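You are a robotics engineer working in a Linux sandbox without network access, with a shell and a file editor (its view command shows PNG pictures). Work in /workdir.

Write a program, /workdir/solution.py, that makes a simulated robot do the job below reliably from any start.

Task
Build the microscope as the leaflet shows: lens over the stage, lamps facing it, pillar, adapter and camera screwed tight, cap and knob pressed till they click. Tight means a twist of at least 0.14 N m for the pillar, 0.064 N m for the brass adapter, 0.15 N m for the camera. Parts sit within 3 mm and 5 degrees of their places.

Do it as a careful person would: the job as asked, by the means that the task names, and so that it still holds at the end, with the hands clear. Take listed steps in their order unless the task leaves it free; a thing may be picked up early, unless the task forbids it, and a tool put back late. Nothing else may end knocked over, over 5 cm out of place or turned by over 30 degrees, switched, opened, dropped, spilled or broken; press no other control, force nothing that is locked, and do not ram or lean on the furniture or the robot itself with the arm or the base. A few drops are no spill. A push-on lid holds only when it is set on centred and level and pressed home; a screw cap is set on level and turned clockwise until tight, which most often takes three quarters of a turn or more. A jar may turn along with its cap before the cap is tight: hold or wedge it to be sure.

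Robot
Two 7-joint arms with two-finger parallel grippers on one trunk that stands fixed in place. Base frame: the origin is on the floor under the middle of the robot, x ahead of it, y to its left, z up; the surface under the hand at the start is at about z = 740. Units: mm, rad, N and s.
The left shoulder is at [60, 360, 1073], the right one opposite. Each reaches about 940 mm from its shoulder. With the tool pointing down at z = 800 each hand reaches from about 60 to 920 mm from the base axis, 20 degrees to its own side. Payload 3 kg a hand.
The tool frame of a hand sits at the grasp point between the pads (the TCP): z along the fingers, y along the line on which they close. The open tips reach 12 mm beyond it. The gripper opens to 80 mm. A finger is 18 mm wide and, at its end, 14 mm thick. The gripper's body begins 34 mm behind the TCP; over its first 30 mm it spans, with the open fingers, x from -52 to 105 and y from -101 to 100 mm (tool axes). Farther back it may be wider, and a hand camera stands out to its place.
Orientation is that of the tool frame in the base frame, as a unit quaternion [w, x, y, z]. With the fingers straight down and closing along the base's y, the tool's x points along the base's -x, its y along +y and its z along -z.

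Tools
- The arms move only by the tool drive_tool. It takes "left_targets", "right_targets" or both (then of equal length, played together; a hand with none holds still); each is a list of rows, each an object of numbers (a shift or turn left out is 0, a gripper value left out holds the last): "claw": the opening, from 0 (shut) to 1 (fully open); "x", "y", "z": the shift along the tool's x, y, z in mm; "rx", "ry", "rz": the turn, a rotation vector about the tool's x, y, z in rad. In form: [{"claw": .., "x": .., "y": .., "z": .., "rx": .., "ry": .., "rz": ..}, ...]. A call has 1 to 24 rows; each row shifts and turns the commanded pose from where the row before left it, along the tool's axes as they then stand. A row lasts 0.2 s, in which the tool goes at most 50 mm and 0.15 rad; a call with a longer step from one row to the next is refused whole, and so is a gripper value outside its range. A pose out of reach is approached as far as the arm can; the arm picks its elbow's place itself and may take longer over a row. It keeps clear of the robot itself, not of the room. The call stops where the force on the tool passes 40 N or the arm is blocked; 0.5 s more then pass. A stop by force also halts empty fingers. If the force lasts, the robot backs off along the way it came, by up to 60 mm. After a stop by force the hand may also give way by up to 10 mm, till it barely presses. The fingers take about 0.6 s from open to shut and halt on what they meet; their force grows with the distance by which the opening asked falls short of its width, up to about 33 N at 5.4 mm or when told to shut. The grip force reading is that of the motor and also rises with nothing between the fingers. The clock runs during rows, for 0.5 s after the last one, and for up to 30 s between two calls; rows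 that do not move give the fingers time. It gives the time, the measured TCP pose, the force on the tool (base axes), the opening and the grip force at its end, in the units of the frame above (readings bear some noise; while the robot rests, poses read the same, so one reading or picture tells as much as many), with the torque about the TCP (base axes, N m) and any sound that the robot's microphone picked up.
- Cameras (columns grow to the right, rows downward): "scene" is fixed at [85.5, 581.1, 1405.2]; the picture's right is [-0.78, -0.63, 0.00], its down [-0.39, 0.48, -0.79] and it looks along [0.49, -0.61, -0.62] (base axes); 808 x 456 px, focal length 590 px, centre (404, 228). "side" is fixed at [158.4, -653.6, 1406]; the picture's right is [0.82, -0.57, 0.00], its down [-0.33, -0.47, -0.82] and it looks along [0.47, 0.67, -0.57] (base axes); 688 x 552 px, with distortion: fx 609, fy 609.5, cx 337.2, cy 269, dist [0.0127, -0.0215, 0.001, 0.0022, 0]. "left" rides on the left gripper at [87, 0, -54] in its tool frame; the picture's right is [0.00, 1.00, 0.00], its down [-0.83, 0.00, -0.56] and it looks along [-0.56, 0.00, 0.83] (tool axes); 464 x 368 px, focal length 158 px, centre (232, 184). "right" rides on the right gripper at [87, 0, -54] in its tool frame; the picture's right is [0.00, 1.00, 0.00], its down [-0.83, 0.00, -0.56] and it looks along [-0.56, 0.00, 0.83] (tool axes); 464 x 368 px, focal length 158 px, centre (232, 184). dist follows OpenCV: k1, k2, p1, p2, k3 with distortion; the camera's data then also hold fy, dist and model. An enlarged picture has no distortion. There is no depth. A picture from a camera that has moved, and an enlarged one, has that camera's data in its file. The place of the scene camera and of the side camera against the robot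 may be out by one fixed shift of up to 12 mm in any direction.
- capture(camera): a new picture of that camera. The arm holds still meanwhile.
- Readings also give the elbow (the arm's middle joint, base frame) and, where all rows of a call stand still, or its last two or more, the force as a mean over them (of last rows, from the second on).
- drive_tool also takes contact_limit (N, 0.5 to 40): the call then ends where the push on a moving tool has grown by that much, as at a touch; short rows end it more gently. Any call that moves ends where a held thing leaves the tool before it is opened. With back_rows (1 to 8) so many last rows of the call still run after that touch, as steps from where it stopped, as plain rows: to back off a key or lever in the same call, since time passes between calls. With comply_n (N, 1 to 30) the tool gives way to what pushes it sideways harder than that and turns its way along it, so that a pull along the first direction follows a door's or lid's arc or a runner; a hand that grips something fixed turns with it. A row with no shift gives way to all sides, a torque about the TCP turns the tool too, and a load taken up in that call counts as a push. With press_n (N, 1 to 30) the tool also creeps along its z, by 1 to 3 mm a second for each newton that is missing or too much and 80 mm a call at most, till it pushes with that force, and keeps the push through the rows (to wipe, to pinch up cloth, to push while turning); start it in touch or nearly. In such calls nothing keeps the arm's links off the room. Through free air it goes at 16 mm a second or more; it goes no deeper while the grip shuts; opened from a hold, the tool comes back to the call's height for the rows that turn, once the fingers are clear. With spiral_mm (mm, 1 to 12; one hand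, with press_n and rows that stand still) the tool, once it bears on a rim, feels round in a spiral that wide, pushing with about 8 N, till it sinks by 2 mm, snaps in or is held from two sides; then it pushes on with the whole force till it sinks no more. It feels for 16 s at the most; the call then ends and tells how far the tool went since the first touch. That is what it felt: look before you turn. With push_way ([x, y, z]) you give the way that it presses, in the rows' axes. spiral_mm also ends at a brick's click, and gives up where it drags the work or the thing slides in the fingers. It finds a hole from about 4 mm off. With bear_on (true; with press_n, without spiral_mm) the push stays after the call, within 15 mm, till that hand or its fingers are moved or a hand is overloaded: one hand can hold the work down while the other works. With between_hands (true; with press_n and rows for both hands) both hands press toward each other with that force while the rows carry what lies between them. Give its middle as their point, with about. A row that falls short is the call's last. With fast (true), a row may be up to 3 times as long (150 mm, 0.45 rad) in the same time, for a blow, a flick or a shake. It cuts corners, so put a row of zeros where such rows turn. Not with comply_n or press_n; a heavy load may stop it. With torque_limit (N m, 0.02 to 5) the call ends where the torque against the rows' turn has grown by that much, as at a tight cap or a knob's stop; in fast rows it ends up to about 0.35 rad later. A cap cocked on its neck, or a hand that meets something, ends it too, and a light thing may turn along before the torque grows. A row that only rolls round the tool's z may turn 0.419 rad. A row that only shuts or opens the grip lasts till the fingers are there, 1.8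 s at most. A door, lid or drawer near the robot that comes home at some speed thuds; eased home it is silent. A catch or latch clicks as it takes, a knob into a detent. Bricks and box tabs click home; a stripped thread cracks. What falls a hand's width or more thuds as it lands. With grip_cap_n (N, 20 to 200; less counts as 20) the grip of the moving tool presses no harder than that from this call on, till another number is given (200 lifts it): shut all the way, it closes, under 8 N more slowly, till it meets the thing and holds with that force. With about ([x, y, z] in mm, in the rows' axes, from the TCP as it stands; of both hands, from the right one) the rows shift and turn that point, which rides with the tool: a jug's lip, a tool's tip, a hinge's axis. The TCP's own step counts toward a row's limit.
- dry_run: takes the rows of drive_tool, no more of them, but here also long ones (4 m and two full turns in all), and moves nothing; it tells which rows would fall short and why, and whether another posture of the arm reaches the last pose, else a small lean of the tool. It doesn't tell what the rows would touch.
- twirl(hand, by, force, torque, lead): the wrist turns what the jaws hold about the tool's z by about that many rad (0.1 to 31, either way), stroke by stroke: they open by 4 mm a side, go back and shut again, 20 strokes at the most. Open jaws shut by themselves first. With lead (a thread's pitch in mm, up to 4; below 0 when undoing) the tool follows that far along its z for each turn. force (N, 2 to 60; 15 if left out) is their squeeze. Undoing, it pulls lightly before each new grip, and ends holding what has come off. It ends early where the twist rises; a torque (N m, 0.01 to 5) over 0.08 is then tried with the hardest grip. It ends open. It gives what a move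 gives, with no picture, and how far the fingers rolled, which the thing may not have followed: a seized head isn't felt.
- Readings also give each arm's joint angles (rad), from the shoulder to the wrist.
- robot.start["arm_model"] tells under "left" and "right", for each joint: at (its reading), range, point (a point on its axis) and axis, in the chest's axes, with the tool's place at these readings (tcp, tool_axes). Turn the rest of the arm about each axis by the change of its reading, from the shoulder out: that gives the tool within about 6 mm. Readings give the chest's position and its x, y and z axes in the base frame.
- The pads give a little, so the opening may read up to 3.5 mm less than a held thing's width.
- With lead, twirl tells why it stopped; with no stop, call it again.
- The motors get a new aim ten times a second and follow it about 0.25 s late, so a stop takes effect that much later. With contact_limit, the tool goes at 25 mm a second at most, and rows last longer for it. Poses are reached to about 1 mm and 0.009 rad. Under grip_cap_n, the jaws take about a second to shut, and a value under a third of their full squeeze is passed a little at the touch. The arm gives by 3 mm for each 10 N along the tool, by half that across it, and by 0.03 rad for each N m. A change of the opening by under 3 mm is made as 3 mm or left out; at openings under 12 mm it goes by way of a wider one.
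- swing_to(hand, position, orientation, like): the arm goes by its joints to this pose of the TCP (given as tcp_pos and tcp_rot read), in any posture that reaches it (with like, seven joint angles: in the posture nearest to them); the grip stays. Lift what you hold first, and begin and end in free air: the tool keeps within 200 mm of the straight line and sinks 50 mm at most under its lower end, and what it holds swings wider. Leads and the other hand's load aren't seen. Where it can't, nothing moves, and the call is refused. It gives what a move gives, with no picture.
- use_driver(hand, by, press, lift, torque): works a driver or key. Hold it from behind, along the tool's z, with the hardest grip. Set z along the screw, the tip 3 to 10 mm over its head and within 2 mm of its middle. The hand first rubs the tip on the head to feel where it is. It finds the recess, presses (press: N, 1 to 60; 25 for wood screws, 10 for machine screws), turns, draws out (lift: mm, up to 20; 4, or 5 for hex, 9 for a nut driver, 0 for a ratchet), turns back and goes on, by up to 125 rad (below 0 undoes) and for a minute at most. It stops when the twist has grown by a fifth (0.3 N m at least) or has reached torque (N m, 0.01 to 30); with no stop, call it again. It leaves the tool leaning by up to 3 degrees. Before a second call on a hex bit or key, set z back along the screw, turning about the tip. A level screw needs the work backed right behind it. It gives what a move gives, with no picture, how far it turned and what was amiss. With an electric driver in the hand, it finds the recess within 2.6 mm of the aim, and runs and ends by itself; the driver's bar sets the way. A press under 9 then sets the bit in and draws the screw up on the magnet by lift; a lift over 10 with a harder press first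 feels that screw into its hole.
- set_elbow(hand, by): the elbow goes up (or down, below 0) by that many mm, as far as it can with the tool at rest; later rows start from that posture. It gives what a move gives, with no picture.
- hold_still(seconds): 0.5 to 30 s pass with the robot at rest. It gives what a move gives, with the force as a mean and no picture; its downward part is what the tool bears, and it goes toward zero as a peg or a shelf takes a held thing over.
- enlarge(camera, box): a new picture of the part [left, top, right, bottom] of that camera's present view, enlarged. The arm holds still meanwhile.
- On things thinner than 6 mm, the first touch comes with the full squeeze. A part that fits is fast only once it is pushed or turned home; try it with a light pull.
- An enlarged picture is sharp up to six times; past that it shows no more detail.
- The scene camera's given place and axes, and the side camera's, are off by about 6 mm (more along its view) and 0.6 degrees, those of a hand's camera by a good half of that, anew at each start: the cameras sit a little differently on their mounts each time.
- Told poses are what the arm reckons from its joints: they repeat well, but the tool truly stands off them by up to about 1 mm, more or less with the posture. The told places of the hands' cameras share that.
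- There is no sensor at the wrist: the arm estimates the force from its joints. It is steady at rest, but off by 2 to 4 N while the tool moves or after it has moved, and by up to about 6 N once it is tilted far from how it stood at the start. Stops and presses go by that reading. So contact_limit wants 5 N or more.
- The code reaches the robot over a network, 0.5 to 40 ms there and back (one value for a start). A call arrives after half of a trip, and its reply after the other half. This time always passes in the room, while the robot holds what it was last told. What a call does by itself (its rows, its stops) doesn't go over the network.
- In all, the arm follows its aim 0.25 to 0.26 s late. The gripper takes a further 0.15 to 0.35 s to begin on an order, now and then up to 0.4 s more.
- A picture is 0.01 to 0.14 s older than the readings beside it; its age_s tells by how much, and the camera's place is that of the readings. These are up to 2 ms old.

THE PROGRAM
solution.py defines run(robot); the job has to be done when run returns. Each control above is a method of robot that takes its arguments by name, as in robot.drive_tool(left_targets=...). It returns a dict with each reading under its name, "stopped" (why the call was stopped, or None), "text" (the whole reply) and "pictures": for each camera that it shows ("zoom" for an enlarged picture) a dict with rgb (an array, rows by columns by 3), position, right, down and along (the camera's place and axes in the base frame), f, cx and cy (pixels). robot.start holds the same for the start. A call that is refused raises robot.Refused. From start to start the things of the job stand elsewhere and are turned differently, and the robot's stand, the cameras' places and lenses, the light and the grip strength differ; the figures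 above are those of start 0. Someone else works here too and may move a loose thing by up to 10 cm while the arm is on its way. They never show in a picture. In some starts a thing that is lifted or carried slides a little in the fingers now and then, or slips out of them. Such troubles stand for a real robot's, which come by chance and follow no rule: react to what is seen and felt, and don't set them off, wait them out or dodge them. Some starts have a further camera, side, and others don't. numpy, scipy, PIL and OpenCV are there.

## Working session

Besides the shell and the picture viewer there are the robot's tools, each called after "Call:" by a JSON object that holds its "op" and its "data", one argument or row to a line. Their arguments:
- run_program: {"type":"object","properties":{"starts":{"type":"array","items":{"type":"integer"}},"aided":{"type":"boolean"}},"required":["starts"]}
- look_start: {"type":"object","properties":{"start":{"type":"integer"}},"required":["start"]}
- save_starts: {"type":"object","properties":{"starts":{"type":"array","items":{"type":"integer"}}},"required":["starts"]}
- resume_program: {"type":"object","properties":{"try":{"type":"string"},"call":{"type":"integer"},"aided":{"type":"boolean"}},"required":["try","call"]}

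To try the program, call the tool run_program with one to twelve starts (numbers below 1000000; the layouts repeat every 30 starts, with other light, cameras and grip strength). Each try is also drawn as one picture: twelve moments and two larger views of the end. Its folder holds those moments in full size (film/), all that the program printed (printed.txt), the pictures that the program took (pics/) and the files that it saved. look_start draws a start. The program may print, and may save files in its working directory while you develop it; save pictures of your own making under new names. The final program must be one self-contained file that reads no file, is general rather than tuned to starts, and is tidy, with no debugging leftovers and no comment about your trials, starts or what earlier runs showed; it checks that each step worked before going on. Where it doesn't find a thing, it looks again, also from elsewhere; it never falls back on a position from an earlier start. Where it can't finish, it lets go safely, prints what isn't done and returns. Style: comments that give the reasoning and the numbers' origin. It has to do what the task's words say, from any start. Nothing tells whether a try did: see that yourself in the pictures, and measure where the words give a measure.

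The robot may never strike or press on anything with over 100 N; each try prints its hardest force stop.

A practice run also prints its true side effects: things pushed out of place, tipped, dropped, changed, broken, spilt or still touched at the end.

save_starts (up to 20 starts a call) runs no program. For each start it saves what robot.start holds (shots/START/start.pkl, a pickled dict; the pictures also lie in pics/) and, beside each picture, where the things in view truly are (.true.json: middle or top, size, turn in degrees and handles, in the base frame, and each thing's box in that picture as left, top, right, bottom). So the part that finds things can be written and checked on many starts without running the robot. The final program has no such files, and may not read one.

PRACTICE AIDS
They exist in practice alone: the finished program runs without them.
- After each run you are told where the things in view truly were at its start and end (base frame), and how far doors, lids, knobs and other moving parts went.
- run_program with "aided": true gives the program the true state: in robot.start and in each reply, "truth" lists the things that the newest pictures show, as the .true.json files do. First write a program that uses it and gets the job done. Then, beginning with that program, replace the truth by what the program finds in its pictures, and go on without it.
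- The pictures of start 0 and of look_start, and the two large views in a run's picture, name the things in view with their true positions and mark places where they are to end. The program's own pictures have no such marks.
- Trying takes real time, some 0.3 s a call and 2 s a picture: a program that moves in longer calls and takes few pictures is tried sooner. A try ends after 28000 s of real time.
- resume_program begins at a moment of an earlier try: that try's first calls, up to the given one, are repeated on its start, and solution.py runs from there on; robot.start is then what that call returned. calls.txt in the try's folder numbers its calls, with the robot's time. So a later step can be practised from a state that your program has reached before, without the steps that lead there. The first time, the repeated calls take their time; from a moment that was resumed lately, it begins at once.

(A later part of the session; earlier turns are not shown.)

Call:
{"op": "run_program", "data": {
  "starts": [391,392,393,394,395,396,397,398,399,400,401,402]
}}

```text
start 391: the program ran to its end; ended at 2160 s after 1554 calls; force stops 1, the hardest at 40 N; side effects: none; picture: runs/066_start391/film.png
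truly, at the start (base frame, mm): stage disc middle [443.0, 225.0, 761.0], turned -90.0 degrees; lamp middle [377.0, -46.0, 754.0], turned -127.0 degrees; lamp middle [683.0, -186.0, 757.0], turned 105.0 degrees; height sleeve middle [657.0, 329.0, 783.0], turned -23.0 degrees; focus arm middle [529.0, 300.0, 765.0], turned -90.0 degrees; zoom lens middle [750.0, 24.0, 773.0], turned 24.0 degrees; dimmer knob middle [514.0, 375.0, 756.0], turned -165.0 degrees; pillar middle [643.0, 215.0, 837.0], turned -90.0 degrees; pillar cap middle [402.0, -216.0, 755.0], turned -155.0 degrees; brass adapter middle [708.0, -243.0, 758.0], turned 173.0 degrees; camera middle [570.0, -43.0, 771.0], turned 34.0 degrees; white charging lead middle [667.0, -310.0, 742.0]; small flat plug middle [766.0, -284.0, 744.0], turned -90.0 degrees; wide plug middle [767.0, -336.0, 744.0], turned -90.0 degrees; black charging lead middle [667.0, -434.0, 742.0]; microscope foot middle [558.0, 85.0, 764.0], turned -90.0 degrees
truly, at the end (base frame, mm): stage disc middle [532.0, 85.0, 765.0], turned -45.0 degrees; lamp middle [532.0, 138.0, 796.0], turned -90.0 degrees; lamp middle [532.0, 33.0, 796.0], turned 90.0 degrees; height sleeve middle [622.0, 85.0, 803.0], turned -18.0 degrees; focus arm middle [574.0, 86.0, 854.0], turned -90.0 degrees; zoom lens middle [533.0, 86.0, 833.0], turned 67.0 degrees; dimmer knob middle [484.0, 139.0, 775.0], turned -5.0 degrees; pillar middle [622.0, 85.0, 857.0], turned -10.0 degrees; pillar cap middle [622.0, 85.0, 945.0], turned -162.0 degrees; brass adapter middle [531.0, 86.0, 882.0], turned -122.0 degrees; camera middle [530.0, 86.0, 917.0], turned 164.0 degrees
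The disc is 0.4 mm aside, 2.1 mm above and 2.3 degrees off its seat.
The lamp is 0.5 mm aside, 0.5 mm above and 2.1 degrees off its seat.
The lamp is 0.6 mm aside, 1.1 mm above and 0.9 degrees off its seat.
The knob is 0.7 mm aside, 0.5 mm above and 0.1 degrees off its seat.
The pillar is 0.2 mm aside, -0.2 mm above and 0.1 degrees off its seat.
The sleeve is 0.4 mm aside, 0.1 mm above and 0.2 degrees off its seat.
The focus arm is 0.2 mm aside, 0.8 mm above and 1.5 degrees off its seat.
The cap is 0.2 mm aside, -0.8 mm above and 0.5 degrees off its seat.
The lens is 0.6 mm aside, 0.0 mm above and 0.2 degrees off its seat.
The adapter is 0.1 mm aside, 0.3 mm above and 0.4 degrees off its seat.
The camera is 0.4 mm aside, -0.3 mm above and 1.3 degrees off its seat.
Trouble: the lens is not over the stage.
The camera is 0.4 mm aside, -1.1 mm above and 0.3 degrees off its seat.
The camera is 0.5 mm aside, -1.1 mm above and 0.8 degrees off its seat.
Trouble: the lens is not over the stage.
The camera is 0.2 mm aside, -1.3 mm above and 0.9 degrees off its seat.
The lamp is 0.4 mm aside, 0.4 mm above and 0.8 degrees off its seat.
The lamp is 0.3 mm aside, 0.7 mm above and 0.7 degrees off its seat.
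The camera is 0.2 mm aside, -1.3 mm above and 0.7 degrees off its seat.
The microscope is built.

start 392: the program ran to its end; ended at 2114 s after 1549 calls; force stops 2, the hardest at 40 N; side effects: none; picture: runs/066_start392/film.png
truly, at the start (base frame, mm): stage disc middle [393.0, 225.0, 761.0], turned -90.0 degrees; lamp middle [332.0, 115.0, 754.0], turned -165.0 degrees; lamp middle [563.0, -176.0, 757.0], turned -11.0 degrees; height sleeve middle [676.0, 339.0, 775.0], turned 150.0 degrees; focus arm middle [504.0, 312.0, 765.0], turned 12.0 degrees; zoom lens middle [432.0, -57.0, 784.0], turned -101.0 degrees; dimmer knob middle [367.0, 301.0, 756.0], turned -161.0 degrees; pillar middle [593.0, 215.0, 837.0], turned -90.0 degrees; pillar cap middle [630.0, -231.0, 753.0], turned 15.0 degrees; brass adapter middle [642.0, -142.0, 766.0], turned -167.0 degrees; camera middle [540.0, -64.0, 771.0], turned -52.0 degrees; microscope foot middle [508.0, 85.0, 764.0], turned -90.0 degrees; white charging lead middle [617.0, -310.0, 742.0]; microscope work board middle [493.0, 85.0, 751.0], turned -90.0 degrees; small flat plug middle [716.0, -284.0, 744.0], turned -90.0 degrees; microscope leaflet middle [843.0, 71.0, 873.0], turned -92.0 degrees
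truly, at the end (base frame, mm): stage disc middle [487.0, 85.0, 765.0], turned -135.0 degrees; lamp middle [486.0, 136.0, 796.0], turned -91.0 degrees; lamp middle [486.0, 32.0, 796.0], turned 90.0 degrees; height sleeve middle [577.0, 84.0, 803.0], turned 119.0 degrees; focus arm middle [528.0, 85.0, 854.0], turned -91.0 degrees; zoom lens middle [487.0, 86.0, 833.0], turned -52.0 degrees; dimmer knob middle [439.0, 139.0, 775.0], turned -25.0 degrees; pillar middle [576.0, 84.0, 857.0], turned -17.0 degrees; pillar cap middle [576.0, 84.0, 945.0], turned -74.0 degrees; brass adapter middle [486.0, 85.0, 882.0], turned -169.0 degrees; camera middle [484.0, 85.0, 917.0], turned -106.0 degrees
The disc is 0.5 mm aside, 0.7 mm above and 1.3 degrees off its seat.
The lamp is 2.4 mm aside, 1.2 mm above and 4.0 degrees off its seat.
The lamp is 0.6 mm aside, 0.8 mm above and 2.2 degrees off its seat.
The knob is 0.7 mm aside, 0.1 mm above and 0.6 degrees off its seat.
The pillar is 0.5 mm aside, -0.2 mm above and 0.1 degrees off its seat.
The sleeve is 0.5 mm aside, 0.0 mm above and 0.3 degrees off its seat.
The focus arm is 0.2 mm aside, 0.8 mm above and 1.8 degrees off its seat.
The cap is 0.2 mm aside, -0.3 mm above and 0.4 degrees off its seat.
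Trouble: the lens slipped out of the right hand.
The lens is 0.6 mm aside, 0.4 mm above and 0.7 degrees off its seat.
Trouble: it doesn't show how the adapter lies in the fingers.
The adapter is 0.5 mm aside, 0.6 mm above and 0.8 degrees off its seat.
The camera is 0.7 mm aside, -1.4 mm above and 2.4 degrees off its seat.
Trouble: the lens is not over the stage.
The camera is 0.7 mm aside, -1.3 mm above and 1.3 degrees off its seat.
The camera is 0.7 mm aside, -1.0 mm above and 0.8 degrees off its seat.
The lamp is 0.1 mm aside, 0.4 mm above and 1.2 degrees off its seat.
The lamp is 0.2 mm aside, 0.3 mm above and 1.1 degrees off its seat.
The camera is 0.7 mm aside, -0.8 mm above and 1.4 degrees off its seat.
The microscope is built.

start 393: the program ran to its end; ended at 2089 s after 1503 calls; force stops 0; side effects: none; picture: runs/066_start393/film.png
truly, at the start (base frame, mm): stage disc middle [593.0, 275.0, 761.0], turned -90.0 degrees; lamp middle [540.0, 218.0, 757.0], turned -95.0 degrees; lamp middle [565.0, -66.0, 757.0], turned 160.0 degrees; height sleeve middle [842.0, 363.0, 783.0], turned 70.0 degrees; focus arm middle [758.0, 445.0, 765.0], turned -101.0 degrees; zoom lens middle [840.0, 0.0, 784.0], turned -11.0 degrees; dimmer knob middle [650.0, 415.0, 756.0], turned 40.0 degrees; pillar middle [793.0, 265.0, 837.0], turned -90.0 degrees; pillar cap middle [790.0, -185.0, 752.0], turned -170.0 degrees; brass adapter middle [528.0, -137.0, 762.0], turned 70.0 degrees; camera middle [709.0, -14.0, 771.0], turned 135.0 degrees; white charging lead middle [817.0, -260.0, 742.0]; microscope foot middle [708.0, 135.0, 764.0], turned -90.0 degrees; microscope work board middle [693.0, 135.0, 751.0], turned -90.0 degrees; black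 charging lead middle [817.0, -384.0, 742.0]; small flat plug middle [916.0, -234.0, 744.0], turned -90.0 degrees
truly, at the end (base frame, mm): stage disc middle [683.0, 135.0, 765.0], turned -135.0 degrees; lamp middle [683.0, 187.0, 796.0], turned -90.0 degrees; lamp middle [683.0, 83.0, 796.0], turned 90.0 degrees; height sleeve middle [774.0, 135.0, 803.0], turned -44.0 degrees; focus arm middle [725.0, 135.0, 854.0], turned -90.0 degrees; zoom lens middle [684.0, 135.0, 833.0], turned -8.0 degrees; dimmer knob middle [636.0, 189.0, 775.0], turned -155.0 degrees; pillar middle [773.0, 135.0, 857.0], turned 6.0 degrees; pillar cap middle [773.0, 135.0, 945.0], turned -134.0 degrees; brass adapter middle [683.0, 135.0, 882.0], turned 120.0 degrees; camera middle [682.0, 134.0, 917.0], turned -24.0 degrees
The disc is 0.5 mm aside, 1.0 mm above and 0.3 degrees off its seat.
The lamp is 0.6 mm aside, 0.5 mm above and 0.4 degrees off its seat.
The lamp is 0.6 mm aside, 0.8 mm above and 1.2 degrees off its seat.
The knob is 0.8 mm aside, 0.4 mm above and 0.9 degrees off its seat.
The pillar is 0.2 mm aside, -0.3 mm above and 0.0 degrees off its seat.
The sleeve is 0.2 mm aside, -0.2 mm above and 0.2 degrees off its seat.
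The focus arm is 0.2 mm aside, 0.8 mm above and 1.4 degrees off its seat.
The cap is 0.2 mm aside, -0.3 mm above and 0.4 degrees off its seat.
The lens is 0.4 mm aside, 0.2 mm above and 1.2 degrees off its seat.
The adapter is 0.5 mm aside, -0.0 mm above and 0.7 degrees off its seat.
The camera is 0.3 mm aside, -0.6 mm above and 1.9 degrees off its seat.
Trouble: the lens is not over the stage.
The camera is 0.5 mm aside, -0.4 mm above and 1.4 degrees off its seat.
The camera is 0.5 mm aside, -0.7 mm above and 1.3 degrees off its seat.
The lamp is 0.2 mm aside, 0.3 mm above and 0.5 degrees off its seat.
The lamp is 0.0 mm aside, 0.1 mm above and 0.9 degrees off its seat.
The camera is 0.5 mm aside, -0.6 mm above and 1.1 degrees off its seat.
The microscope is built.

start 394: the program ran to its end; ended at 2182 s after 1633 calls; force stops 0; side effects: none; picture: runs/066_start394/film.png
truly, at the start (base frame, mm): stage disc middle [443.0, 125.0, 761.0], turned -90.0 degrees; lamp middle [479.0, -132.0, 757.0], turned 17.0 degrees; lamp middle [408.0, -301.0, 757.0], turned 7.0 degrees; height sleeve middle [711.0, 196.0, 775.0], turned 135.0 degrees; focus arm middle [557.0, 236.0, 765.0], turned 21.0 degrees; zoom lens middle [744.0, -146.0, 763.0], turned -91.0 degrees; dimmer knob middle [413.0, 255.0, 756.0], turned 31.0 degrees; pillar middle [643.0, 115.0, 837.0], turned -90.0 degrees; pillar cap middle [616.0, -315.0, 755.0], turned 170.0 degrees; brass adapter middle [643.0, -220.0, 766.0], turned -90.0 degrees; camera middle [396.0, -43.0, 771.0], turned -140.0 degrees; white charging lead middle [667.0, -410.0, 742.0]; microscope foot middle [558.0, -15.0, 764.0], turned -90.0 degrees; microscope work board middle [543.0, -15.0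, 751.0], turned -90.0 degrees; small flat plug middle [766.0, -384.0, 744.0], turned -90.0 degrees; wide plug middle [767.0, -436.0, 744.0], turned -90.0 degrees
truly, at the end (base frame, mm): stage disc middle [534.0, -14.0, 765.0], turned -48.0 degrees; lamp middle [535.0, 39.0, 796.0], turned -90.0 degrees; lamp middle [534.0, -66.0, 796.0], turned 90.0 degrees; height sleeve middle [624.0, -14.0, 803.0], turned 88.0 degrees; focus arm middle [576.0, -13.0, 854.0], turned -91.0 degrees; zoom lens middle [535.0, -13.0, 833.0], turned -103.0 degrees; dimmer knob middle [486.0, 41.0, 775.0], turned -153.0 degrees; pillar middle [624.0, -14.0, 857.0], turned -25.0 degrees; pillar cap middle [624.0, -14.0, 945.0], turned 169.0 degrees; brass adapter middle [533.0, -12.0, 882.0], turned -28.0 degrees; camera middle [532.0, -12.0, 917.0], turned 80.0 degrees
The disc is 0.6 mm aside, 1.1 mm above and 0.4 degrees off its seat.
The lamp is 0.4 mm aside, 0.6 mm above and 1.5 degrees off its seat.
The lamp is 0.7 mm aside, 0.8 mm above and 0.7 degrees off its seat.
The knob is 1.0 mm aside, 0.6 mm above and 0.5 degrees off its seat.
The pillar is 0.4 mm aside, -0.4 mm above and 0.1 degrees off its seat.
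The sleeve is 0.4 mm aside, 0.1 mm above and 0.2 degrees off its seat.
The focus arm is 0.3 mm aside, 0.6 mm above and 0.6 degrees off its seat.
Trouble: the lens is not over the stage.
The focus arm is 0.1 mm aside, 0.8 mm above and 1.8 degrees off its seat.
The cap is 0.2 mm aside, 0.2 mm above and 0.7 degrees off its seat.
The lens is 0.3 mm aside, 0.1 mm above and 0.5 degrees off its seat.
The adapter is 0.1 mm aside, -0.1 mm above and 0.2 degrees off its seat.
The camera is 0.2 mm aside, -0.6 mm above and 1.0 degrees off its seat.
Trouble: the lens is not over the stage.
The camera is 0.3 mm aside, -0.4 mm above and 1.1 degrees off its seat.
The camera is 0.3 mm aside, -0.6 mm above and 0.8 degrees off its seat.
The lamp is 0.4 mm aside, 0.5 mm above and 0.8 degrees off its seat.
The lamp is 0.2 mm aside, 0.0 mm above and 0.7 degrees off its seat.
The camera is 0.3 mm aside, -0.4 mm above and 1.3 degrees off its seat.
The microscope is built.

start 395: the program ran to its end; ended at 2120 s after 1503 calls; force stops 0; side effects: none; picture: runs/066_start395/film.png
truly, at the start (base frame, mm): stage disc middle [393.0, 225.0, 761.0], turned -90.0 degrees; lamp middle [352.0, 33.0, 757.0], turned -111.0 degrees; lamp middle [677.0, -226.0, 748.0], turned -40.0 degrees; height sleeve middle [669.0, 280.0, 775.0], turned -150.0 degrees; focus arm middle [479.0, 300.0, 765.0], turned -90.0 degrees; zoom lens middle [593.0, -45.0, 784.0], turned -90.0 degrees; dimmer knob middle [490.0, 384.0, 756.0], turned -15.0 degrees; pillar middle [593.0, 215.0, 837.0], turned -90.0 degrees; pillar cap middle [668.0, -122.0, 747.0], turned 47.0 degrees; brass adapter middle [578.0, -118.0, 766.0], turned 149.0 degrees; camera middle [499.0, -69.0, 771.0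], turned 14.0 degrees; white charging lead middle [617.0, -310.0, 742.0]; microscope foot middle [508.0, 85.0, 764.0], turned -90.0 degrees; microscope work board middle [493.0, 85.0, 751.0], turned -90.0 degrees; small flat plug middle [716.0, -284.0, 744.0], turned -90.0 degrees; wide plug middle [717.0, -336.0, 744.0], turned -90.0 degrees
truly, at the end (base frame, mm): stage disc middle [483.0, 86.0, 765.0], turned -131.0 degrees; lamp middle [483.0, 138.0, 796.0], turned -90.0 degrees; lamp middle [482.0, 33.0, 796.0], turned 89.0 degrees; height sleeve middle [573.0, 86.0, 803.0], turned -171.0 degrees; focus arm middle [524.0, 86.0, 854.0], turned -90.0 degrees; zoom lens middle [484.0, 86.0, 833.0], turned -29.0 degrees; dimmer knob middle [435.0, 140.0, 775.0], turned 146.0 degrees; pillar middle [573.0, 85.0, 857.0], turned -18.0 degrees; pillar cap middle [572.0, 85.0, 945.0], turned 45.0 degrees; brass adapter middle [482.0, 85.0, 882.0], turned -132.0 degrees; camera middle [481.0, 85.0, 917.0], turned 168.0 degrees
The disc is 0.7 mm aside, 0.9 mm above and 0.1 degrees off its seat.
The lamp is 1.7 mm aside, 0.5 mm above and 4.1 degrees off its seat.
The lamp is 0.4 mm aside, 1.0 mm above and 0.9 degrees off its seat.
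The knob is 0.5 mm aside, 0.3 mm above and 0.5 degrees off its seat.
The pillar is 0.2 mm aside, -0.3 mm above and 0.2 degrees off its seat.
The sleeve is 0.2 mm aside, 0.1 mm above and 0.2 degrees off its seat.
The focus arm is 0.4 mm aside, 0.7 mm above and 1.4 degrees off its seat.
Trouble: the lens is not over the stage.
The focus arm is 0.2 mm aside, 0.7 mm above and 1.3 degrees off its seat.
The cap is 0.2 mm aside, -0.9 mm above and 0.4 degrees off its seat.
The lens is 0.6 mm aside, -0.3 mm above and 0.8 degrees off its seat.
The adapter is 0.4 mm aside, 0.7 mm above and 0.6 degrees off its seat.
The camera is 0.6 mm aside, -0.7 mm above and 1.3 degrees off its seat.
Trouble: the lens is not over the stage.
The camera is 0.7 mm aside, -0.5 mm above and 1.4 degrees off its seat.
The camera is 0.3 mm aside, -0.7 mm above and 2.9 degrees off its seat.
The lamp is 0.3 mm aside, 0.1 mm above and 0.6 degrees off its seat.
The lamp is 0.2 mm aside, 0.5 mm above and 1.3 degrees off its seat.
The camera is 0.3 mm aside, -0.7 mm above and 2.7 degrees off its seat.
The microscope is built.

start 396: the program ran to its end; ended at 1948 s after 1439 calls; force stops 2, the hardest at 40 N; side effects: none; picture: runs/066_start396/film.png
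truly, at the start (base frame, mm): stage disc middle [493.0, 75.0, 761.0], turned -90.0 degrees; lamp middle [438.0, 35.0, 757.0], turned 88.0 degrees; lamp middle [780.0, -345.0, 748.0], turned -10.0 degrees; height sleeve middle [690.0, 199.0, 783.0], turned 141.0 degrees; focus arm middle [579.0, 150.0, 765.0], turned -90.0 degrees; zoom lens middle [647.0, -195.0, 784.0], turned 29.0 degrees; dimmer knob middle [493.0, 243.0, 756.0], turned -23.0 degrees; pillar middle [693.0, 65.0, 837.0], turned -90.0 degrees; pillar cap middle [435.0, -303.0, 752.0], turned -82.0 degrees; brass adapter middle [673.0, -311.0, 766.0], turned -113.0 degrees; camera middle [574.0, -217.0, 771.0], turned -90.0 degrees; microscope foot middle [608.0, -65.0, 764.0], turned -90.0 degrees; microscope work board middle [593.0, -65.0, 751.0], turned -90.0 degrees; white charging lead middle [717.0, -460.0, 742.0]
truly, at the end (base frame, mm): stage disc middle [585.0, -64.0, 765.0], turned -52.0 degrees; lamp middle [585.0, -12.0, 796.0], turned -90.0 degrees; lamp middle [585.0, -116.0, 796.0], turned 90.0 degrees; height sleeve middle [675.0, -64.0, 803.0], turned 135.0 degrees; focus arm middle [627.0, -64.0, 854.0], turned -90.0 degrees; zoom lens middle [586.0, -64.0, 833.0], turned -74.0 degrees; dimmer knob middle [537.0, -10.0, 775.0], turned 137.0 degrees; pillar middle [675.0, -64.0, 857.0], turned -18.0 degrees; pillar cap middle [675.0, -64.0, 945.0], turned 76.0 degrees; brass adapter middle [584.0, -64.0, 882.0], turned -138.0 degrees; camera middle [583.0, -64.0, 917.0], turned -39.0 degrees
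The disc is 0.6 mm aside, 2.1 mm above and 3.7 degrees off its seat.
The lamp is 0.5 mm aside, -0.3 mm above and 0.7 degrees off its seat.
The lamp is 0.6 mm aside, 0.8 mm above and 1.4 degrees off its seat.
The knob is 0.6 mm aside, 0.5 mm above and 0.6 degrees off its seat.
The pillar is 0.0 mm aside, -0.7 mm above and 0.0 degrees off its seat.
The sleeve is 0.3 mm aside, 0.0 mm above and 0.0 degrees off its seat.
The focus arm is 0.4 mm aside, 0.8 mm above and 1.2 degrees off its seat.
The cap is 0.2 mm aside, -1.3 mm above and 0.4 degrees off its seat.
The lens is 0.5 mm aside, -0.6 mm above and 0.5 degrees off its seat.
The adapter is 0.3 mm aside, 0.5 mm above and 0.7 degrees off its seat.
The camera is 0.5 mm aside, -0.9 mm above and 1.3 degrees off its seat.
Trouble: the lens is not over the stage.
The camera is 0.5 mm aside, -0.9 mm above and 1.7 degrees off its seat.
The camera is 0.4 mm aside, -1.1 mm above and 1.6 degrees off its seat.
The lamp is 0.1 mm aside, -0.2 mm above and 0.6 degrees off its seat.
The lamp is 0.2 mm aside, 0.0 mm above and 0.5 degrees off its seat.
The camera is 0.3 mm aside, -0.8 mm above and 1.1 degrees off its seat.
The microscope is built.

start 397: the program ran to its end; ended at 2094 s after 1514 calls; force stops 2, the hardest at 40 N; side effects: none; picture: runs/066_start397/film.png
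truly, at the start (base frame, mm): stage disc middle [543.0, 125.0, 761.0], turned -90.0 degrees; lamp middle [585.0, -164.0, 757.0], turned 21.0 degrees; lamp middle [476.0, -274.0, 749.0], turned -12.0 degrees; height sleeve middle [855.0, 200.0, 757.0], turned -87.0 degrees; focus arm middle [629.0, 200.0, 765.0], turned -90.0 degrees; zoom lens middle [805.0, -66.0, 767.0], turned 142.0 degrees; dimmer knob middle [587.0, 304.0, 753.0], turned 175.0 degrees; pillar middle [743.0, 115.0, 837.0], turned -90.0 degrees; pillar cap middle [729.0, -224.0, 755.0], turned -10.0 degrees; brass adapter middle [808.0, -260.0, 762.0], turned -142.0 degrees; camera middle [505.0, -97.0, 771.0], turned -80.0 degrees; microscope foot middle [658.0, -15.0, 764.0], turned -90.0 degrees; microscope work board middle [643.0, -15.0, 751.0], turned -90.0 degrees; white charging lead middle [767.0, -410.0, 742.0]
truly, at the end (base frame, mm): stage disc middle [633.0, -16.0, 765.0], turned -46.0 degrees; lamp middle [633.0, 37.0, 796.0], turned -90.0 degrees; lamp middle [633.0, -67.0, 796.0], turned 89.0 degrees; height sleeve middle [723.0, -16.0, 803.0], turned -44.0 degrees; focus arm middle [674.0, -15.0, 854.0], turned -91.0 degrees; zoom lens middle [634.0, -15.0, 833.0], turned 50.0 degrees; dimmer knob middle [585.0, 39.0, 775.0], turned -89.0 degrees; pillar middle [723.0, -15.0, 857.0], turned -1.0 degrees; pillar cap middle [723.0, -15.0, 945.0], turned -12.0 degrees; brass adapter middle [632.0, -15.0, 881.0], turned -106.0 degrees; camera middle [631.0, -15.0, 916.0], turned 159.0 degrees
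The disc is 0.6 mm aside, 1.1 mm above and 0.4 degrees off its seat.
The lamp is 0.4 mm aside, 0.8 mm above and 1.2 degrees off its seat.
The lamp is 0.2 mm aside, 0.8 mm above and 1.4 degrees off its seat.
The knob is 0.8 mm aside, 1.5 mm above and 0.3 degrees off its seat.
The pillar is 0.4 mm aside, 0.3 mm above and 0.1 degrees off its seat.
The sleeve is 0.1 mm aside, -0.2 mm above and 0.3 degrees off its seat.
The focus arm is 0.5 mm aside, 0.7 mm above and 1.5 degrees off its seat.
The cap is 0.3 mm aside, -1.0 mm above and 0.7 degrees off its seat.
The lens is 0.6 mm aside, 0.3 mm above and 0.4 degrees off its seat.
The adapter is 0.2 mm aside, 0.1 mm above and 0.1 degrees off its seat.
The camera is 0.4 mm aside, -1.8 mm above and 1.3 degrees off its seat.
The camera is 0.2 mm aside, -0.1 mm above and 1.1 degrees off its seat.
The lamp is 0.5 mm aside, 0.9 mm above and 0.4 degrees off its seat.
The lamp is 0.2 mm aside, 0.1 mm above and 1.7 degrees off its seat.
The camera is 0.2 mm aside, -0.6 mm above and 0.4 degrees off its seat.
The microscope is built.

start 398: the program ran to its end; ended at 2144 s after 1555 calls; force stops 2, the hardest at 40 N; side effects: none; picture: runs/066_start398/film.png
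truly, at the start (base frame, mm): stage disc middle [443.0, 275.0, 761.0], turned -90.0 degrees; lamp middle [629.0, -17.0, 757.0], turned -37.0 degrees; lamp middle [617.0, -97.0, 757.0], turned 87.0 degrees; height sleeve middle [678.0, 336.0, 783.0], turned 44.0 degrees; focus arm middle [529.0, 350.0, 765.0], turned -90.0 degrees; zoom lens middle [748.0, 50.0, 763.0], turned 102.0 degrees; dimmer knob middle [508.0, 425.0, 756.0], turned -10.0 degrees; pillar middle [643.0, 265.0, 837.0], turned -90.0 degrees; pillar cap middle [734.0, -169.0, 747.0], turned -46.0 degrees; brass adapter middle [760.0, -96.0, 758.0], turned -14.0 degrees; camera middle [394.0, 77.0, 771.0], turned 30.0 degrees; microscope foot middle [558.0, 135.0, 764.0], turned -90.0 degrees; microscope work board middle [543.0, 135.0, 751.0], turned -90.0 degrees; white charging lead middle [667.0, -260.0, 742.0]; small flat plug middle [766.0, -234.0, 744.0], turned -90.0 degrees
truly, at the end (base frame, mm): stage disc middle [535.0, 135.0, 765.0], turned -47.0 degrees; lamp middle [536.0, 187.0, 796.0], turned -90.0 degrees; lamp middle [535.0, 83.0, 796.0], turned 90.0 degrees; height sleeve middle [625.0, 135.0, 803.0], turned 44.0 degrees; focus arm middle [577.0, 135.0, 854.0], turned -90.0 degrees; zoom lens middle [536.0, 134.0, 833.0], turned -71.0 degrees; dimmer knob middle [488.0, 189.0, 775.0], turned 152.0 degrees; pillar middle [625.0, 135.0, 857.0], turned 0.0 degrees; pillar cap middle [625.0, 135.0, 945.0], turned -35.0 degrees; brass adapter middle [535.0, 134.0, 881.0], turned -68.0 degrees; camera middle [533.0, 134.0, 917.0], turned -84.0 degrees
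The disc is 0.6 mm aside, 1.0 mm above and 1.7 degrees off its seat.
The lamp is 0.4 mm aside, 0.6 mm above and 1.8 degrees off its seat.
The lamp is 1.8 mm aside, 0.7 mm above and 2.9 degrees off its seat.
The knob is 0.7 mm aside, 0.8 mm above and 0.5 degrees off its seat.
The pillar is 0.2 mm aside, -0.2 mm above and 0.1 degrees off its seat.
The sleeve is 0.5 mm aside, -0.2 mm above and 0.2 degrees off its seat.
The focus arm is 0.1 mm aside, 0.9 mm above and 1.5 degrees off its seat.
The cap is 0.2 mm aside, -1.2 mm above and 0.2 degrees off its seat.
The lens is 0.5 mm aside, 0.2 mm above and 0.3 degrees off its seat.
The adapter is 0.2 mm aside, 0.2 mm above and 0.6 degrees off its seat.
The camera is 1.1 mm aside, -1.1 mm above and 3.8 degrees off its seat.
Trouble: the lens is not over the stage.
The camera is 0.6 mm aside, -0.7 mm above and 2.2 degrees off its seat.
The camera is 0.5 mm aside, -0.7 mm above and 1.8 degrees off its seat.
Trouble: the lens is not over the stage.
The camera is 0.1 mm aside, -0.8 mm above and 1.7 degrees off its seat.
The lamp is 0.4 mm aside, 0.7 mm above and 0.8 degrees off its seat.
The lamp is 0.2 mm aside, 0.3 mm above and 0.8 degrees off its seat.
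The camera is 0.3 mm aside, -0.8 mm above and 1.2 degrees off its seat.
The microscope is built.

start 399: the program ran to its end; ended at 1792 s after 1335 calls; force stops 1, the hardest at 40 N; side effects: none; picture: runs/066_start399/film.png
truly, at the start (base frame, mm): stage disc middle [493.0, 125.0, 761.0], turned -90.0 degrees; lamp middle [471.0, 54.0, 757.0], turned 58.0 degrees; lamp middle [506.0, -230.0, 780.0], turned 0.0 degrees; height sleeve middle [799.0, 237.0, 757.0], turned 86.0 degrees; focus arm middle [579.0, 200.0, 765.0], turned -90.0 degrees; zoom lens middle [464.0, -55.0, 784.0], turned 25.0 degrees; dimmer knob middle [599.0, 257.0, 756.0], turned -108.0 degrees; pillar middle [693.0, 115.0, 837.0], turned -90.0 degrees; pillar cap middle [695.0, -334.0, 752.0], turned -63.0 degrees; brass adapter middle [784.0, -330.0, 758.0], turned 168.0 degrees; camera middle [716.0, -183.0, 771.0], turned 64.0 degrees; white charging lead middle [717.0, -410.0, 742.0]; microscope foot middle [608.0, -15.0, 764.0], turned -90.0 degrees; microscope work board middle [593.0, -15.0, 751.0], turned -90.0 degrees; black charging lead middle [717.0, -534.0, 742.0]; small flat plug middle [816.0, -384.0, 744.0], turned -90.0 degrees
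truly, at the end (base frame, mm): stage disc middle [581.0, -15.0, 765.0], turned -45.0 degrees; lamp middle [581.0, 38.0, 796.0], turned -90.0 degrees; lamp middle [581.0, -66.0, 796.0], turned 90.0 degrees; height sleeve middle [672.0, -14.0, 803.0], turned -135.0 degrees; focus arm middle [623.0, -14.0, 854.0], turned -90.0 degrees; zoom lens middle [583.0, -14.0, 833.0], turned 107.0 degrees; dimmer knob middle [534.0, 40.0, 775.0], turned 137.0 degrees; pillar middle [672.0, -14.0, 857.0], turned -17.0 degrees; pillar cap middle [672.0, -14.0, 945.0], turned -139.0 degrees; brass adapter middle [581.0, -14.0, 882.0], turned -87.0 degrees; camera middle [580.0, -14.0, 917.0], turned -10.0 degrees
The disc is 0.5 mm aside, 0.9 mm above and 0.1 degrees off its seat.
The lamp is 0.6 mm aside, 0.8 mm above and 0.8 degrees off its seat.
The lamp is 0.6 mm aside, 0.7 mm above and 0.8 degrees off its seat.
The knob is 0.6 mm aside, 0.7 mm above and 0.7 degrees off its seat.
The pillar is 0.3 mm aside, 0.1 mm above and 0.1 degrees off its seat.
The sleeve is 0.2 mm aside, -0.6 mm above and 0.2 degrees off its seat.
The focus arm is 0.4 mm aside, 0.7 mm above and 1.6 degrees off its seat.
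The cap is 0.2 mm aside, -0.6 mm above and 0.6 degrees off its seat.
The lens is 0.8 mm aside, 0.0 mm above and 0.6 degrees off its seat.
The adapter is 0.4 mm aside, 0.6 mm above and 0.7 degrees off its seat.
The camera is 0.5 mm aside, -0.9 mm above and 0.6 degrees off its seat.
The camera is 0.6 mm aside, -1.2 mm above and 1.6 degrees off its seat.
The lamp is 0.1 mm aside, 0.6 mm above and 0.3 degrees off its seat.
The lamp is 0.1 mm aside, 0.4 mm above and 1.1 degrees off its seat.
The camera is 0.6 mm aside, -1.0 mm above and 1.4 degrees off its seat.
The microscope is built.

start 400: the program ran to its end; ended at 2105 s after 1569 calls; force stops 0; side effects: none; picture: runs/066_start400/film.png
truly, at the start (base frame, mm): stage disc middle [493.0, 75.0, 761.0], turned -90.0 degrees; lamp middle [759.0, -39.0, 749.0], turned 175.0 degrees; lamp middle [694.0, -394.0, 770.0], turned 59.0 degrees; height sleeve middle [652.0, 140.0, 783.0], turned 104.0 degrees; focus arm middle [464.0, 185.0, 765.0], turned 53.0 degrees; zoom lens middle [737.0, -192.0, 784.0], turned -7.0 degrees; dimmer knob middle [699.0, 241.0, 756.0], turned 44.0 degrees; pillar middle [693.0, 65.0, 837.0], turned -90.0 degrees; pillar cap middle [457.0, -345.0, 755.0], turned 139.0 degrees; brass adapter middle [787.0, -364.0, 758.0], turned -76.0 degrees; camera middle [445.0, -162.0, 771.0], turned -44.0 degrees; microscope foot middle [608.0, -65.0, 764.0], turned -90.0 degrees; microscope work board middle [593.0, -65.0, 751.0], turned -90.0 degrees; white charging lead middle [717.0, -460.0, 742.0]; small flat plug middle [816.0, -434.0, 744.0], turned -90.0 degrees; wide plug middle [817.0, -486.0, 744.0], turned -90.0 degrees
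truly, at the end (base frame, mm): stage disc middle [582.0, -64.0, 765.0], turned -80.0 degrees; lamp middle [582.0, -12.0, 796.0], turned -90.0 degrees; lamp middle [582.0, -116.0, 796.0], turned 90.0 degrees; height sleeve middle [672.0, -64.0, 803.0], turned 99.0 degrees; focus arm middle [624.0, -63.0, 854.0], turned -91.0 degrees; zoom lens middle [583.0, -63.0, 833.0], turned 10.0 degrees; dimmer knob middle [534.0, -10.0, 775.0], turned -159.0 degrees; pillar middle [672.0, -64.0, 857.0], turned -20.0 degrees; pillar cap middle [672.0, -64.0, 945.0], turned 143.0 degrees; brass adapter middle [582.0, -63.0, 882.0], turned 17.0 degrees; camera middle [580.0, -63.0, 917.0], turned -107.0 degrees
The disc is 1.0 mm aside, 2.6 mm above and 3.9 degrees off its seat.
Trouble: the disc is not in its place.
The disc is 1.0 mm aside, 2.3 mm above and 4.0 degrees off its seat.
The lamp is 0.6 mm aside, 0.7 mm above and 0.3 degrees off its seat.
The lamp is 0.5 mm aside, 0.4 mm above and 2.6 degrees off its seat.
The knob is 0.7 mm aside, 0.4 mm above and 1.1 degrees off its seat.
The pillar is 0.1 mm aside, -0.2 mm above and 0.1 degrees off its seat.
The sleeve is 0.3 mm aside, 0.2 mm above and 0.1 degrees off its seat.
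The focus arm is 0.2 mm aside, 0.9 mm above and 1.7 degrees off its seat.
The cap is 0.2 mm aside, -0.6 mm above and 0.1 degrees off its seat.
Trouble: the lens slipped out of the right hand.
The lens is 0.4 mm aside, -0.3 mm above and 0.2 degrees off its seat.
The adapter is 0.3 mm aside, 0.3 mm above and 0.1 degrees off its seat.
The camera is 0.3 mm aside, -0.7 mm above and 0.1 degrees off its seat.
The camera is 0.2 mm aside, -0.6 mm above and 0.8 degrees off its seat.
Trouble: the lens is not over the stage.
The camera is 0.2 mm aside, -0.7 mm above and 0.8 degrees off its seat.
The lamp is 0.0 mm aside, 0.3 mm above and 0.6 degrees off its seat.
The lamp is 0.3 mm aside, 0.4 mm above and 0.3 degrees off its seat.
The camera is 0.3 mm aside, -0.5 mm above and 0.6 degrees off its seat.
Trouble: the lens is not over the stage.
The camera is 0.3 mm aside, -0.6 mm above and 0.9 degrees off its seat.
The microscope is built.

start 401: the program ran to its end; ended at 2023 s after 1468 calls; force stops 2, the hardest at 40 N; side effects: none; picture: runs/066_start401/film.png
truly, at the start (base frame, mm): stage disc middle [543.0, 125.0, 761.0], turned -90.0 degrees; lamp middle [663.0, -132.0, 757.0], turned 17.0 degrees; lamp middle [769.0, -353.0, 770.0], turned -43.0 degrees; height sleeve middle [739.0, 279.0, 783.0], turned -174.0 degrees; focus arm middle [629.0, 200.0, 765.0], turned -90.0 degrees; zoom lens middle [734.0, -190.0, 784.0], turned -19.0 degrees; dimmer knob middle [548.0, 291.0, 756.0], turned 146.0 degrees; pillar middle [743.0, 115.0, 837.0], turned -90.0 degrees; pillar cap middle [763.0, -269.0, 755.0], turned -178.0 degrees; brass adapter middle [831.0, -311.0, 758.0], turned -120.0 degrees; camera middle [520.0, 32.0, 771.0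], turned 28.0 degrees; microscope foot middle [658.0, -15.0, 764.0], turned -90.0 degrees; microscope work board middle [643.0, -15.0, 751.0], turned -90.0 degrees
truly, at the end (base frame, mm): stage disc middle [634.0, -15.0, 765.0], turned -150.0 degrees; lamp middle [634.0, 37.0, 796.0], turned -90.0 degrees; lamp middle [634.0, -67.0, 796.0], turned 89.0 degrees; height sleeve middle [724.0, -16.0, 803.0], turned -171.0 degrees; focus arm middle [676.0, -15.0, 854.0], turned -90.0 degrees; zoom lens middle [635.0, -15.0, 833.0], turned 45.0 degrees; dimmer knob middle [586.0, 39.0, 775.0], turned -55.0 degrees; pillar middle [724.0, -15.0, 857.0], turned -25.0 degrees; pillar cap middle [724.0, -15.0, 945.0], turned 111.0 degrees; brass adapter middle [633.0, -15.0, 882.0], turned -11.0 degrees; camera middle [632.0, -15.0, 917.0], turned -93.0 degrees
The disc is 0.5 mm aside, 0.6 mm above and 0.0 degrees off its seat.
The lamp is 0.5 mm aside, 0.6 mm above and 0.4 degrees off its seat.
The lamp is 0.5 mm aside, -0.1 mm above and 0.8 degrees off its seat.
The knob is 0.7 mm aside, 0.2 mm above and 0.8 degrees off its seat.
The pillar is 0.2 mm aside, -0.3 mm above and 0.0 degrees off its seat.
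The sleeve is 0.3 mm aside, -0.3 mm above and 0.2 degrees off its seat.
The focus arm is 0.4 mm aside, 0.7 mm above and 1.4 degrees off its seat.
Trouble: the lens is not over the stage.
The focus arm is 0.3 mm aside, 0.7 mm above and 1.8 degrees off its seat.
The cap is 0.0 mm aside, -0.6 mm above and 0.4 degrees off its seat.
The lens is 0.3 mm aside, 0.0 mm above and 0.3 degrees off its seat.
The adapter is 0.2 mm aside, 0.2 mm above and 0.1 degrees off its seat.
The camera is 0.1 mm aside, -1.3 mm above and 0.2 degrees off its seat.
The camera is 0.2 mm aside, -0.7 mm above and 1.1 degrees off its seat.
Trouble: the lens is not over the stage.
The camera is 0.2 mm aside, -0.7 mm above and 0.8 degrees off its seat.
The lamp is 0.4 mm aside, 0.3 mm above and 0.1 degrees off its seat.
The lamp is 0.2 mm aside, 0.0 mm above and 1.4 degrees off its seat.
The camera is 0.1 mm aside, -0.7 mm above and 0.7 degrees off its seat.
The microscope is built.

start 402: the program ran to its end; ended at 1907 s after 1208 calls; force stops 0; side effects: none; picture: runs/066_start402/film.png
truly, at the start (base frame, mm): stage disc middle [543.0, 125.0, 761.0], turned -90.0 degrees; lamp middle [492.0, -164.0, 757.0], turned -159.0 degrees; lamp middle [509.0, -324.0, 758.0], turned 9.0 degrees; height sleeve middle [869.0, 217.0, 775.0], turned -123.0 degrees; focus arm middle [626.0, 289.0, 765.0], turned -176.0 degrees; zoom lens middle [512.0, -40.0, 784.0], turned -131.0 degrees; dimmer knob middle [498.0, 268.0, 756.0], turned 65.0 degrees; pillar middle [743.0, 115.0, 837.0], turned -90.0 degrees; pillar cap middle [813.0, -299.0, 747.0], turned 129.0 degrees; brass adapter middle [809.0, -234.0, 762.0], turned -85.0 degrees; camera middle [625.0, -152.0, 771.0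], turned 29.0 degrees; microscope foot middle [658.0, -15.0, 764.0], turned -90.0 degrees; microscope work board middle [643.0, -15.0, 751.0], turned -90.0 degrees; white charging lead middle [767.0, -410.0, 742.0]
truly, at the end (base frame, mm): stage disc middle [629.0, -15.0, 765.0], turned -45.0 degrees; lamp middle [629.0, 37.0, 796.0], turned -90.0 degrees; lamp middle [629.0, -67.0, 796.0], turned 90.0 degrees; height sleeve middle [719.0, -15.0, 803.0], turned -156.0 degrees; focus arm middle [670.0, -15.0, 854.0], turned -89.0 degrees; zoom lens middle [629.0, -16.0, 833.0], turned -131.0 degrees; dimmer knob middle [581.0, 39.0, 775.0], turned -122.0 degrees; pillar middle [719.0, -15.0, 857.0], turned -10.0 degrees; pillar cap middle [719.0, -15.0, 945.0], turned 135.0 degrees; brass adapter middle [809.0, -234.0, 762.0], turned -85.0 degrees; camera middle [625.0, -152.0, 771.0], turned 29.0 degrees
The disc is 0.6 mm aside, 1.0 mm above and 0.3 degrees off its seat.
The lamp is 0.2 mm aside, 1.1 mm above and 1.7 degrees off its seat.
The lamp is 0.5 mm aside, 0.7 mm above and 0.8 degrees off its seat.
The knob is 0.8 mm aside, 0.9 mm above and 1.5 degrees off its seat.
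The pillar is 0.1 mm aside, 0.0 mm above and 0.1 degrees off its seat.
The sleeve is 0.8 mm aside, -0.2 mm above and 0.2 degrees off its seat.
The focus arm is 0.2 mm aside, 0.8 mm above and 1.6 degrees off its seat.
Trouble: the lens is not over the stage.
Trouble: the focus arm does not show in its place.
Trouble: the focus arm is not on the pillar as it should be.
Trouble: the focus arm is not on the pillar as it should be.
The focus arm is 0.5 mm aside, 0.6 mm above and 1.8 degrees off its seat.
The cap is 0.5 mm aside, -1.2 mm above and 1.3 degrees off its seat.
Trouble: the focus arm is not on the pillar as it should be.
Trouble: the focus arm is not on the pillar as it should be.
Trouble: the focus arm is not on the pillar as it should be.
Trouble: the focus arm is not on the pillar as it should be.
Trouble: the focus arm is not on the pillar as it should be.
Trouble: the focus arm is not on the pillar as it should be.
Trouble: the focus arm is not on the pillar as it should be.
Trouble: the focus arm is not on the pillar as it should be.
Trouble: the focus arm is not on the pillar as it should be.
Not done: lens, adapter, camera.
```

```bash
cd /workdir && ls && cmp final.py solution.py && wc -l src/*.py && cat runs/066_start402/printed.txt | tail -40 && ls runs/066_start402/pics | tail -20 && cat dev/slid.py | head -80
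```

```text
dev
final.py
pics
runs
shots
solution.py
src
src_046
src_047
src_048
src_052
src_057
src_062
src_066
src_ctx10
src_ctx5
src_ctx6
src_ctx7
src_ctx8
src_ctx9
src_ring
start0
    79 src/a_geom.py
   281 src/b_solids.py
   101 src/c_parts.py
   286 src/d_vision.py
   100 src/e_arm.py
   325 src/f_hand.py
    80 src/g_look.py
   201 src/h_bench.py
   119 src/i_scout.py
   127 src/j_grips.py
   307 src/k_handle.py
    83 src/l_steps.py
   157 src/m_fetch.py
   189 src/n_insert.py
   213 src/o_run.py
  2648 total
The disc is 0.6 mm aside, 1.0 mm above and 0.3 degrees off its seat.
The lamp is 0.2 mm aside, 1.1 mm above and 1.7 degrees off its seat.
The lamp is 0.5 mm aside, 0.7 mm above and 0.8 degrees off its seat.
The knob is 0.8 mm aside, 0.9 mm above and 1.5 degrees off its seat.
The pillar is 0.1 mm aside, 0.0 mm above and 0.1 degrees off its seat.
The sleeve is 0.8 mm aside, -0.2 mm above and 0.2 degrees off its seat.
The focus arm is 0.2 mm aside, 0.8 mm above and 1.6 degrees off its seat.
Trouble: the lens is not over the stage.
Trouble: the focus arm does not show in its place.
Trouble: the focus arm is not on the pillar as it should be.
Trouble: the focus arm is not on the pillar as it should be.
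The focus arm is 0.5 mm aside, 0.6 mm above and 1.8 degrees off its seat.
The cap is 0.5 mm aside, -1.2 mm above and 1.3 degrees off its seat.
Trouble: the focus arm is not on the pillar as it should be.
Trouble: the focus arm is not on the pillar as it should be.
Trouble: the focus arm is not on the pillar as it should be.
Trouble: the focus arm is not on the pillar as it should be.
Trouble: the focus arm is not on the pillar as it should be.
Trouble: the focus arm is not on the pillar as it should be.
Trouble: the focus arm is not on the pillar as it should be.
Trouble: the focus arm is not on the pillar as it should be.
Trouble: the focus arm is not on the pillar as it should be.
Not done: lens, adapter, camera.
967_zoom.json
967_zoom.png
982_zoom.json
982_zoom.png
983_zoom.json
983_zoom.png
986_zoom.json
986_zoom.png
987_zoom.json
987_zoom.png
991_zoom.json
991_zoom.png
992_zoom.json
992_zoom.png
995_zoom.json
995_zoom.png
996_zoom.json
996_zoom.png
999_zoom.json
999_zoom.png
"""offline: the in-hand measurement on the pictures of an unlogged run"""
exec(open('/workdir/dev/st.py').read())
import json,re,os
from PIL import Image
def names(run): return sorted((os.path.basename(f)[:-4] for f in glob.glob('/workdir/runs/%s/pics/*.png'%run)),key=lambda f:int(f.split('_')[0]))
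def picture(run,n):
    f='/workdir/runs/%s/pics/%s'%(run,n if isinstance(n,str) else '%03d_zoom'%n); p=json.load(open(f+'.json')); p['rgb']=np.array(Image.open(f+'.png').convert('RGB')); return p
def set_hand(rig,h,p,width=80):
    t=camera_pose(p)@inverse(h.lens)
    rig.reading[h.side+'_tcp_pos']=t[:3,3].tolist(); rig.reading[h.side+'_tcp_rot']=np.roll(Rotation.from_matrix(t[:3,:3]).as_quat(),1).tolist(); rig.reading[h.side+'_width']=width
    qs=h.arm.solve([t])[0]
    if qs: rig.reading[h.side+'_joint angles']=list(qs[0])
def park(rig,h):
    t,q=h.parked(); rig.reading[h.side+'_tcp_pos']=t[:3,3].tolist(); rig.reading[h.side+'_joint angles']=list(q)
def view(run,rig,side,n,width=80):
    h=rig.hands[side]; p=picture(run,n); park(rig,h.other); set_hand(rig,h,p,width); return View(p,h)
@functools.lru_cache(None)
def bench_of(run):
    rig=Rig(Fake(pickle.load(open('/workdir/shots/%s/start.pkl'%run.split('start')[1],'rb')))); B=Bench(rig); N=names(run)[4:]
    at=B.find_level(FOOT_ON_BOARD,[view(run,rig,0,N[0]),view(run,rig,1,N[1])],WORKSPACE,TABLE_HEIGHT,np.arange(-30,31,6)*DEG,14)[0]
    B.foot.pose=at
    gauge=[view(run,rig,1,N[i]) for i in (2,3,5,6,7)]+[view(run,rig,0,N[i+14]) for i in (2,3,5,6,7)]
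    s=fit_edges(B.foot,gauge,[],(10,10,10,0.01,0.01,0.1),(20,14,10,7,5,3,2,1.5,1.2,1),True)
    B.board.pose=B.table.pose=B.foot.pose
    print(run,'gauge',s,[h.mount[:3,3].round(1) for h in rig.hands]); return B
def case(run,ns,width,side=0,name='pillar',grip=None,seed=0,off=np.eye(4)):
    B=bench_of(run); rig=B.rig; part=next(p for p in B.parts if p.name==name); h=rig.hands[side]; rig.random=np.random.default_rng(seed)
    for t in B.parts: t.pose=None
    view(run,rig,side,ns[0],width)
    g=grip or min((g for g in grips(part.model) if g.builds),key=lambda g:g.cost)
    h.held,h.hold=part,off@inverse(g.tool); part.pose=h.pose@h.hold; part.astray=False
    h.dock=Dock(h,part.pose,g,39,None,None,None,0)
    it=iter(ns); vs=[]
    def snap_(hand,points,border):
        vs.append(View(picture(run,next(it)),hand)); return vs[-1]
    globals()['snap']=snap_; rig.rest=lambda *a:None
    e=h.hold
    try: r=check_hold(B,h)
    except Trouble as t: r=t
    at=part.pose; s=fit_edges(part,vs,B.scenery(),np.repeat([0.01,1e-5],3),FINE); part.pose=at
    print(run,ns,'slid',r,'shift at grip',(apply(h.hold,g.tool[:3,3])).round(1),'twist %.1f'%np.degrees(part.model.twist(e[:3,:3],h.hold[:3,:3])),'builds',h.dock.grip.builds,'views',len(vs),'share %.2f n%d'%s,'over board %.1f'%(at[2,3]-B.board.pose[2,3]-BOARD_TOP))
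    return overlay(vs[-1],[part])
CASES=(('062_start367',(439,440),15),('062_start354',(532,533),22),('062_start348',(624,625),22),('062_start354',(644,644),22))
if __name__=='__main__':
    ims=[]; rng=np.random.default_rng(0)
    for run,ns,w in CASES:
        for seed in range(6): im=case(run,ns,w,seed=seed,off=pose(rng.normal(size=3)*[0.7,0,1],turn(rng.normal(size=3)*0.004)))
        ims.append(im)
    Image.fromarray(np.vstack([np.hstack(ims[:2]),np.hstack(ims[2:])])).resize((1392,1104),Image.LANCZOS).save('/tmp/four.png')
```

Call:
{"op": "save_starts", "data": {
  "starts": [402]
}}

```text
shots/402: start.pkl, pics/000_scene.true.json, pics/000_right.true.json, pics/000_left.true.json, pics/000_side.true.json
```

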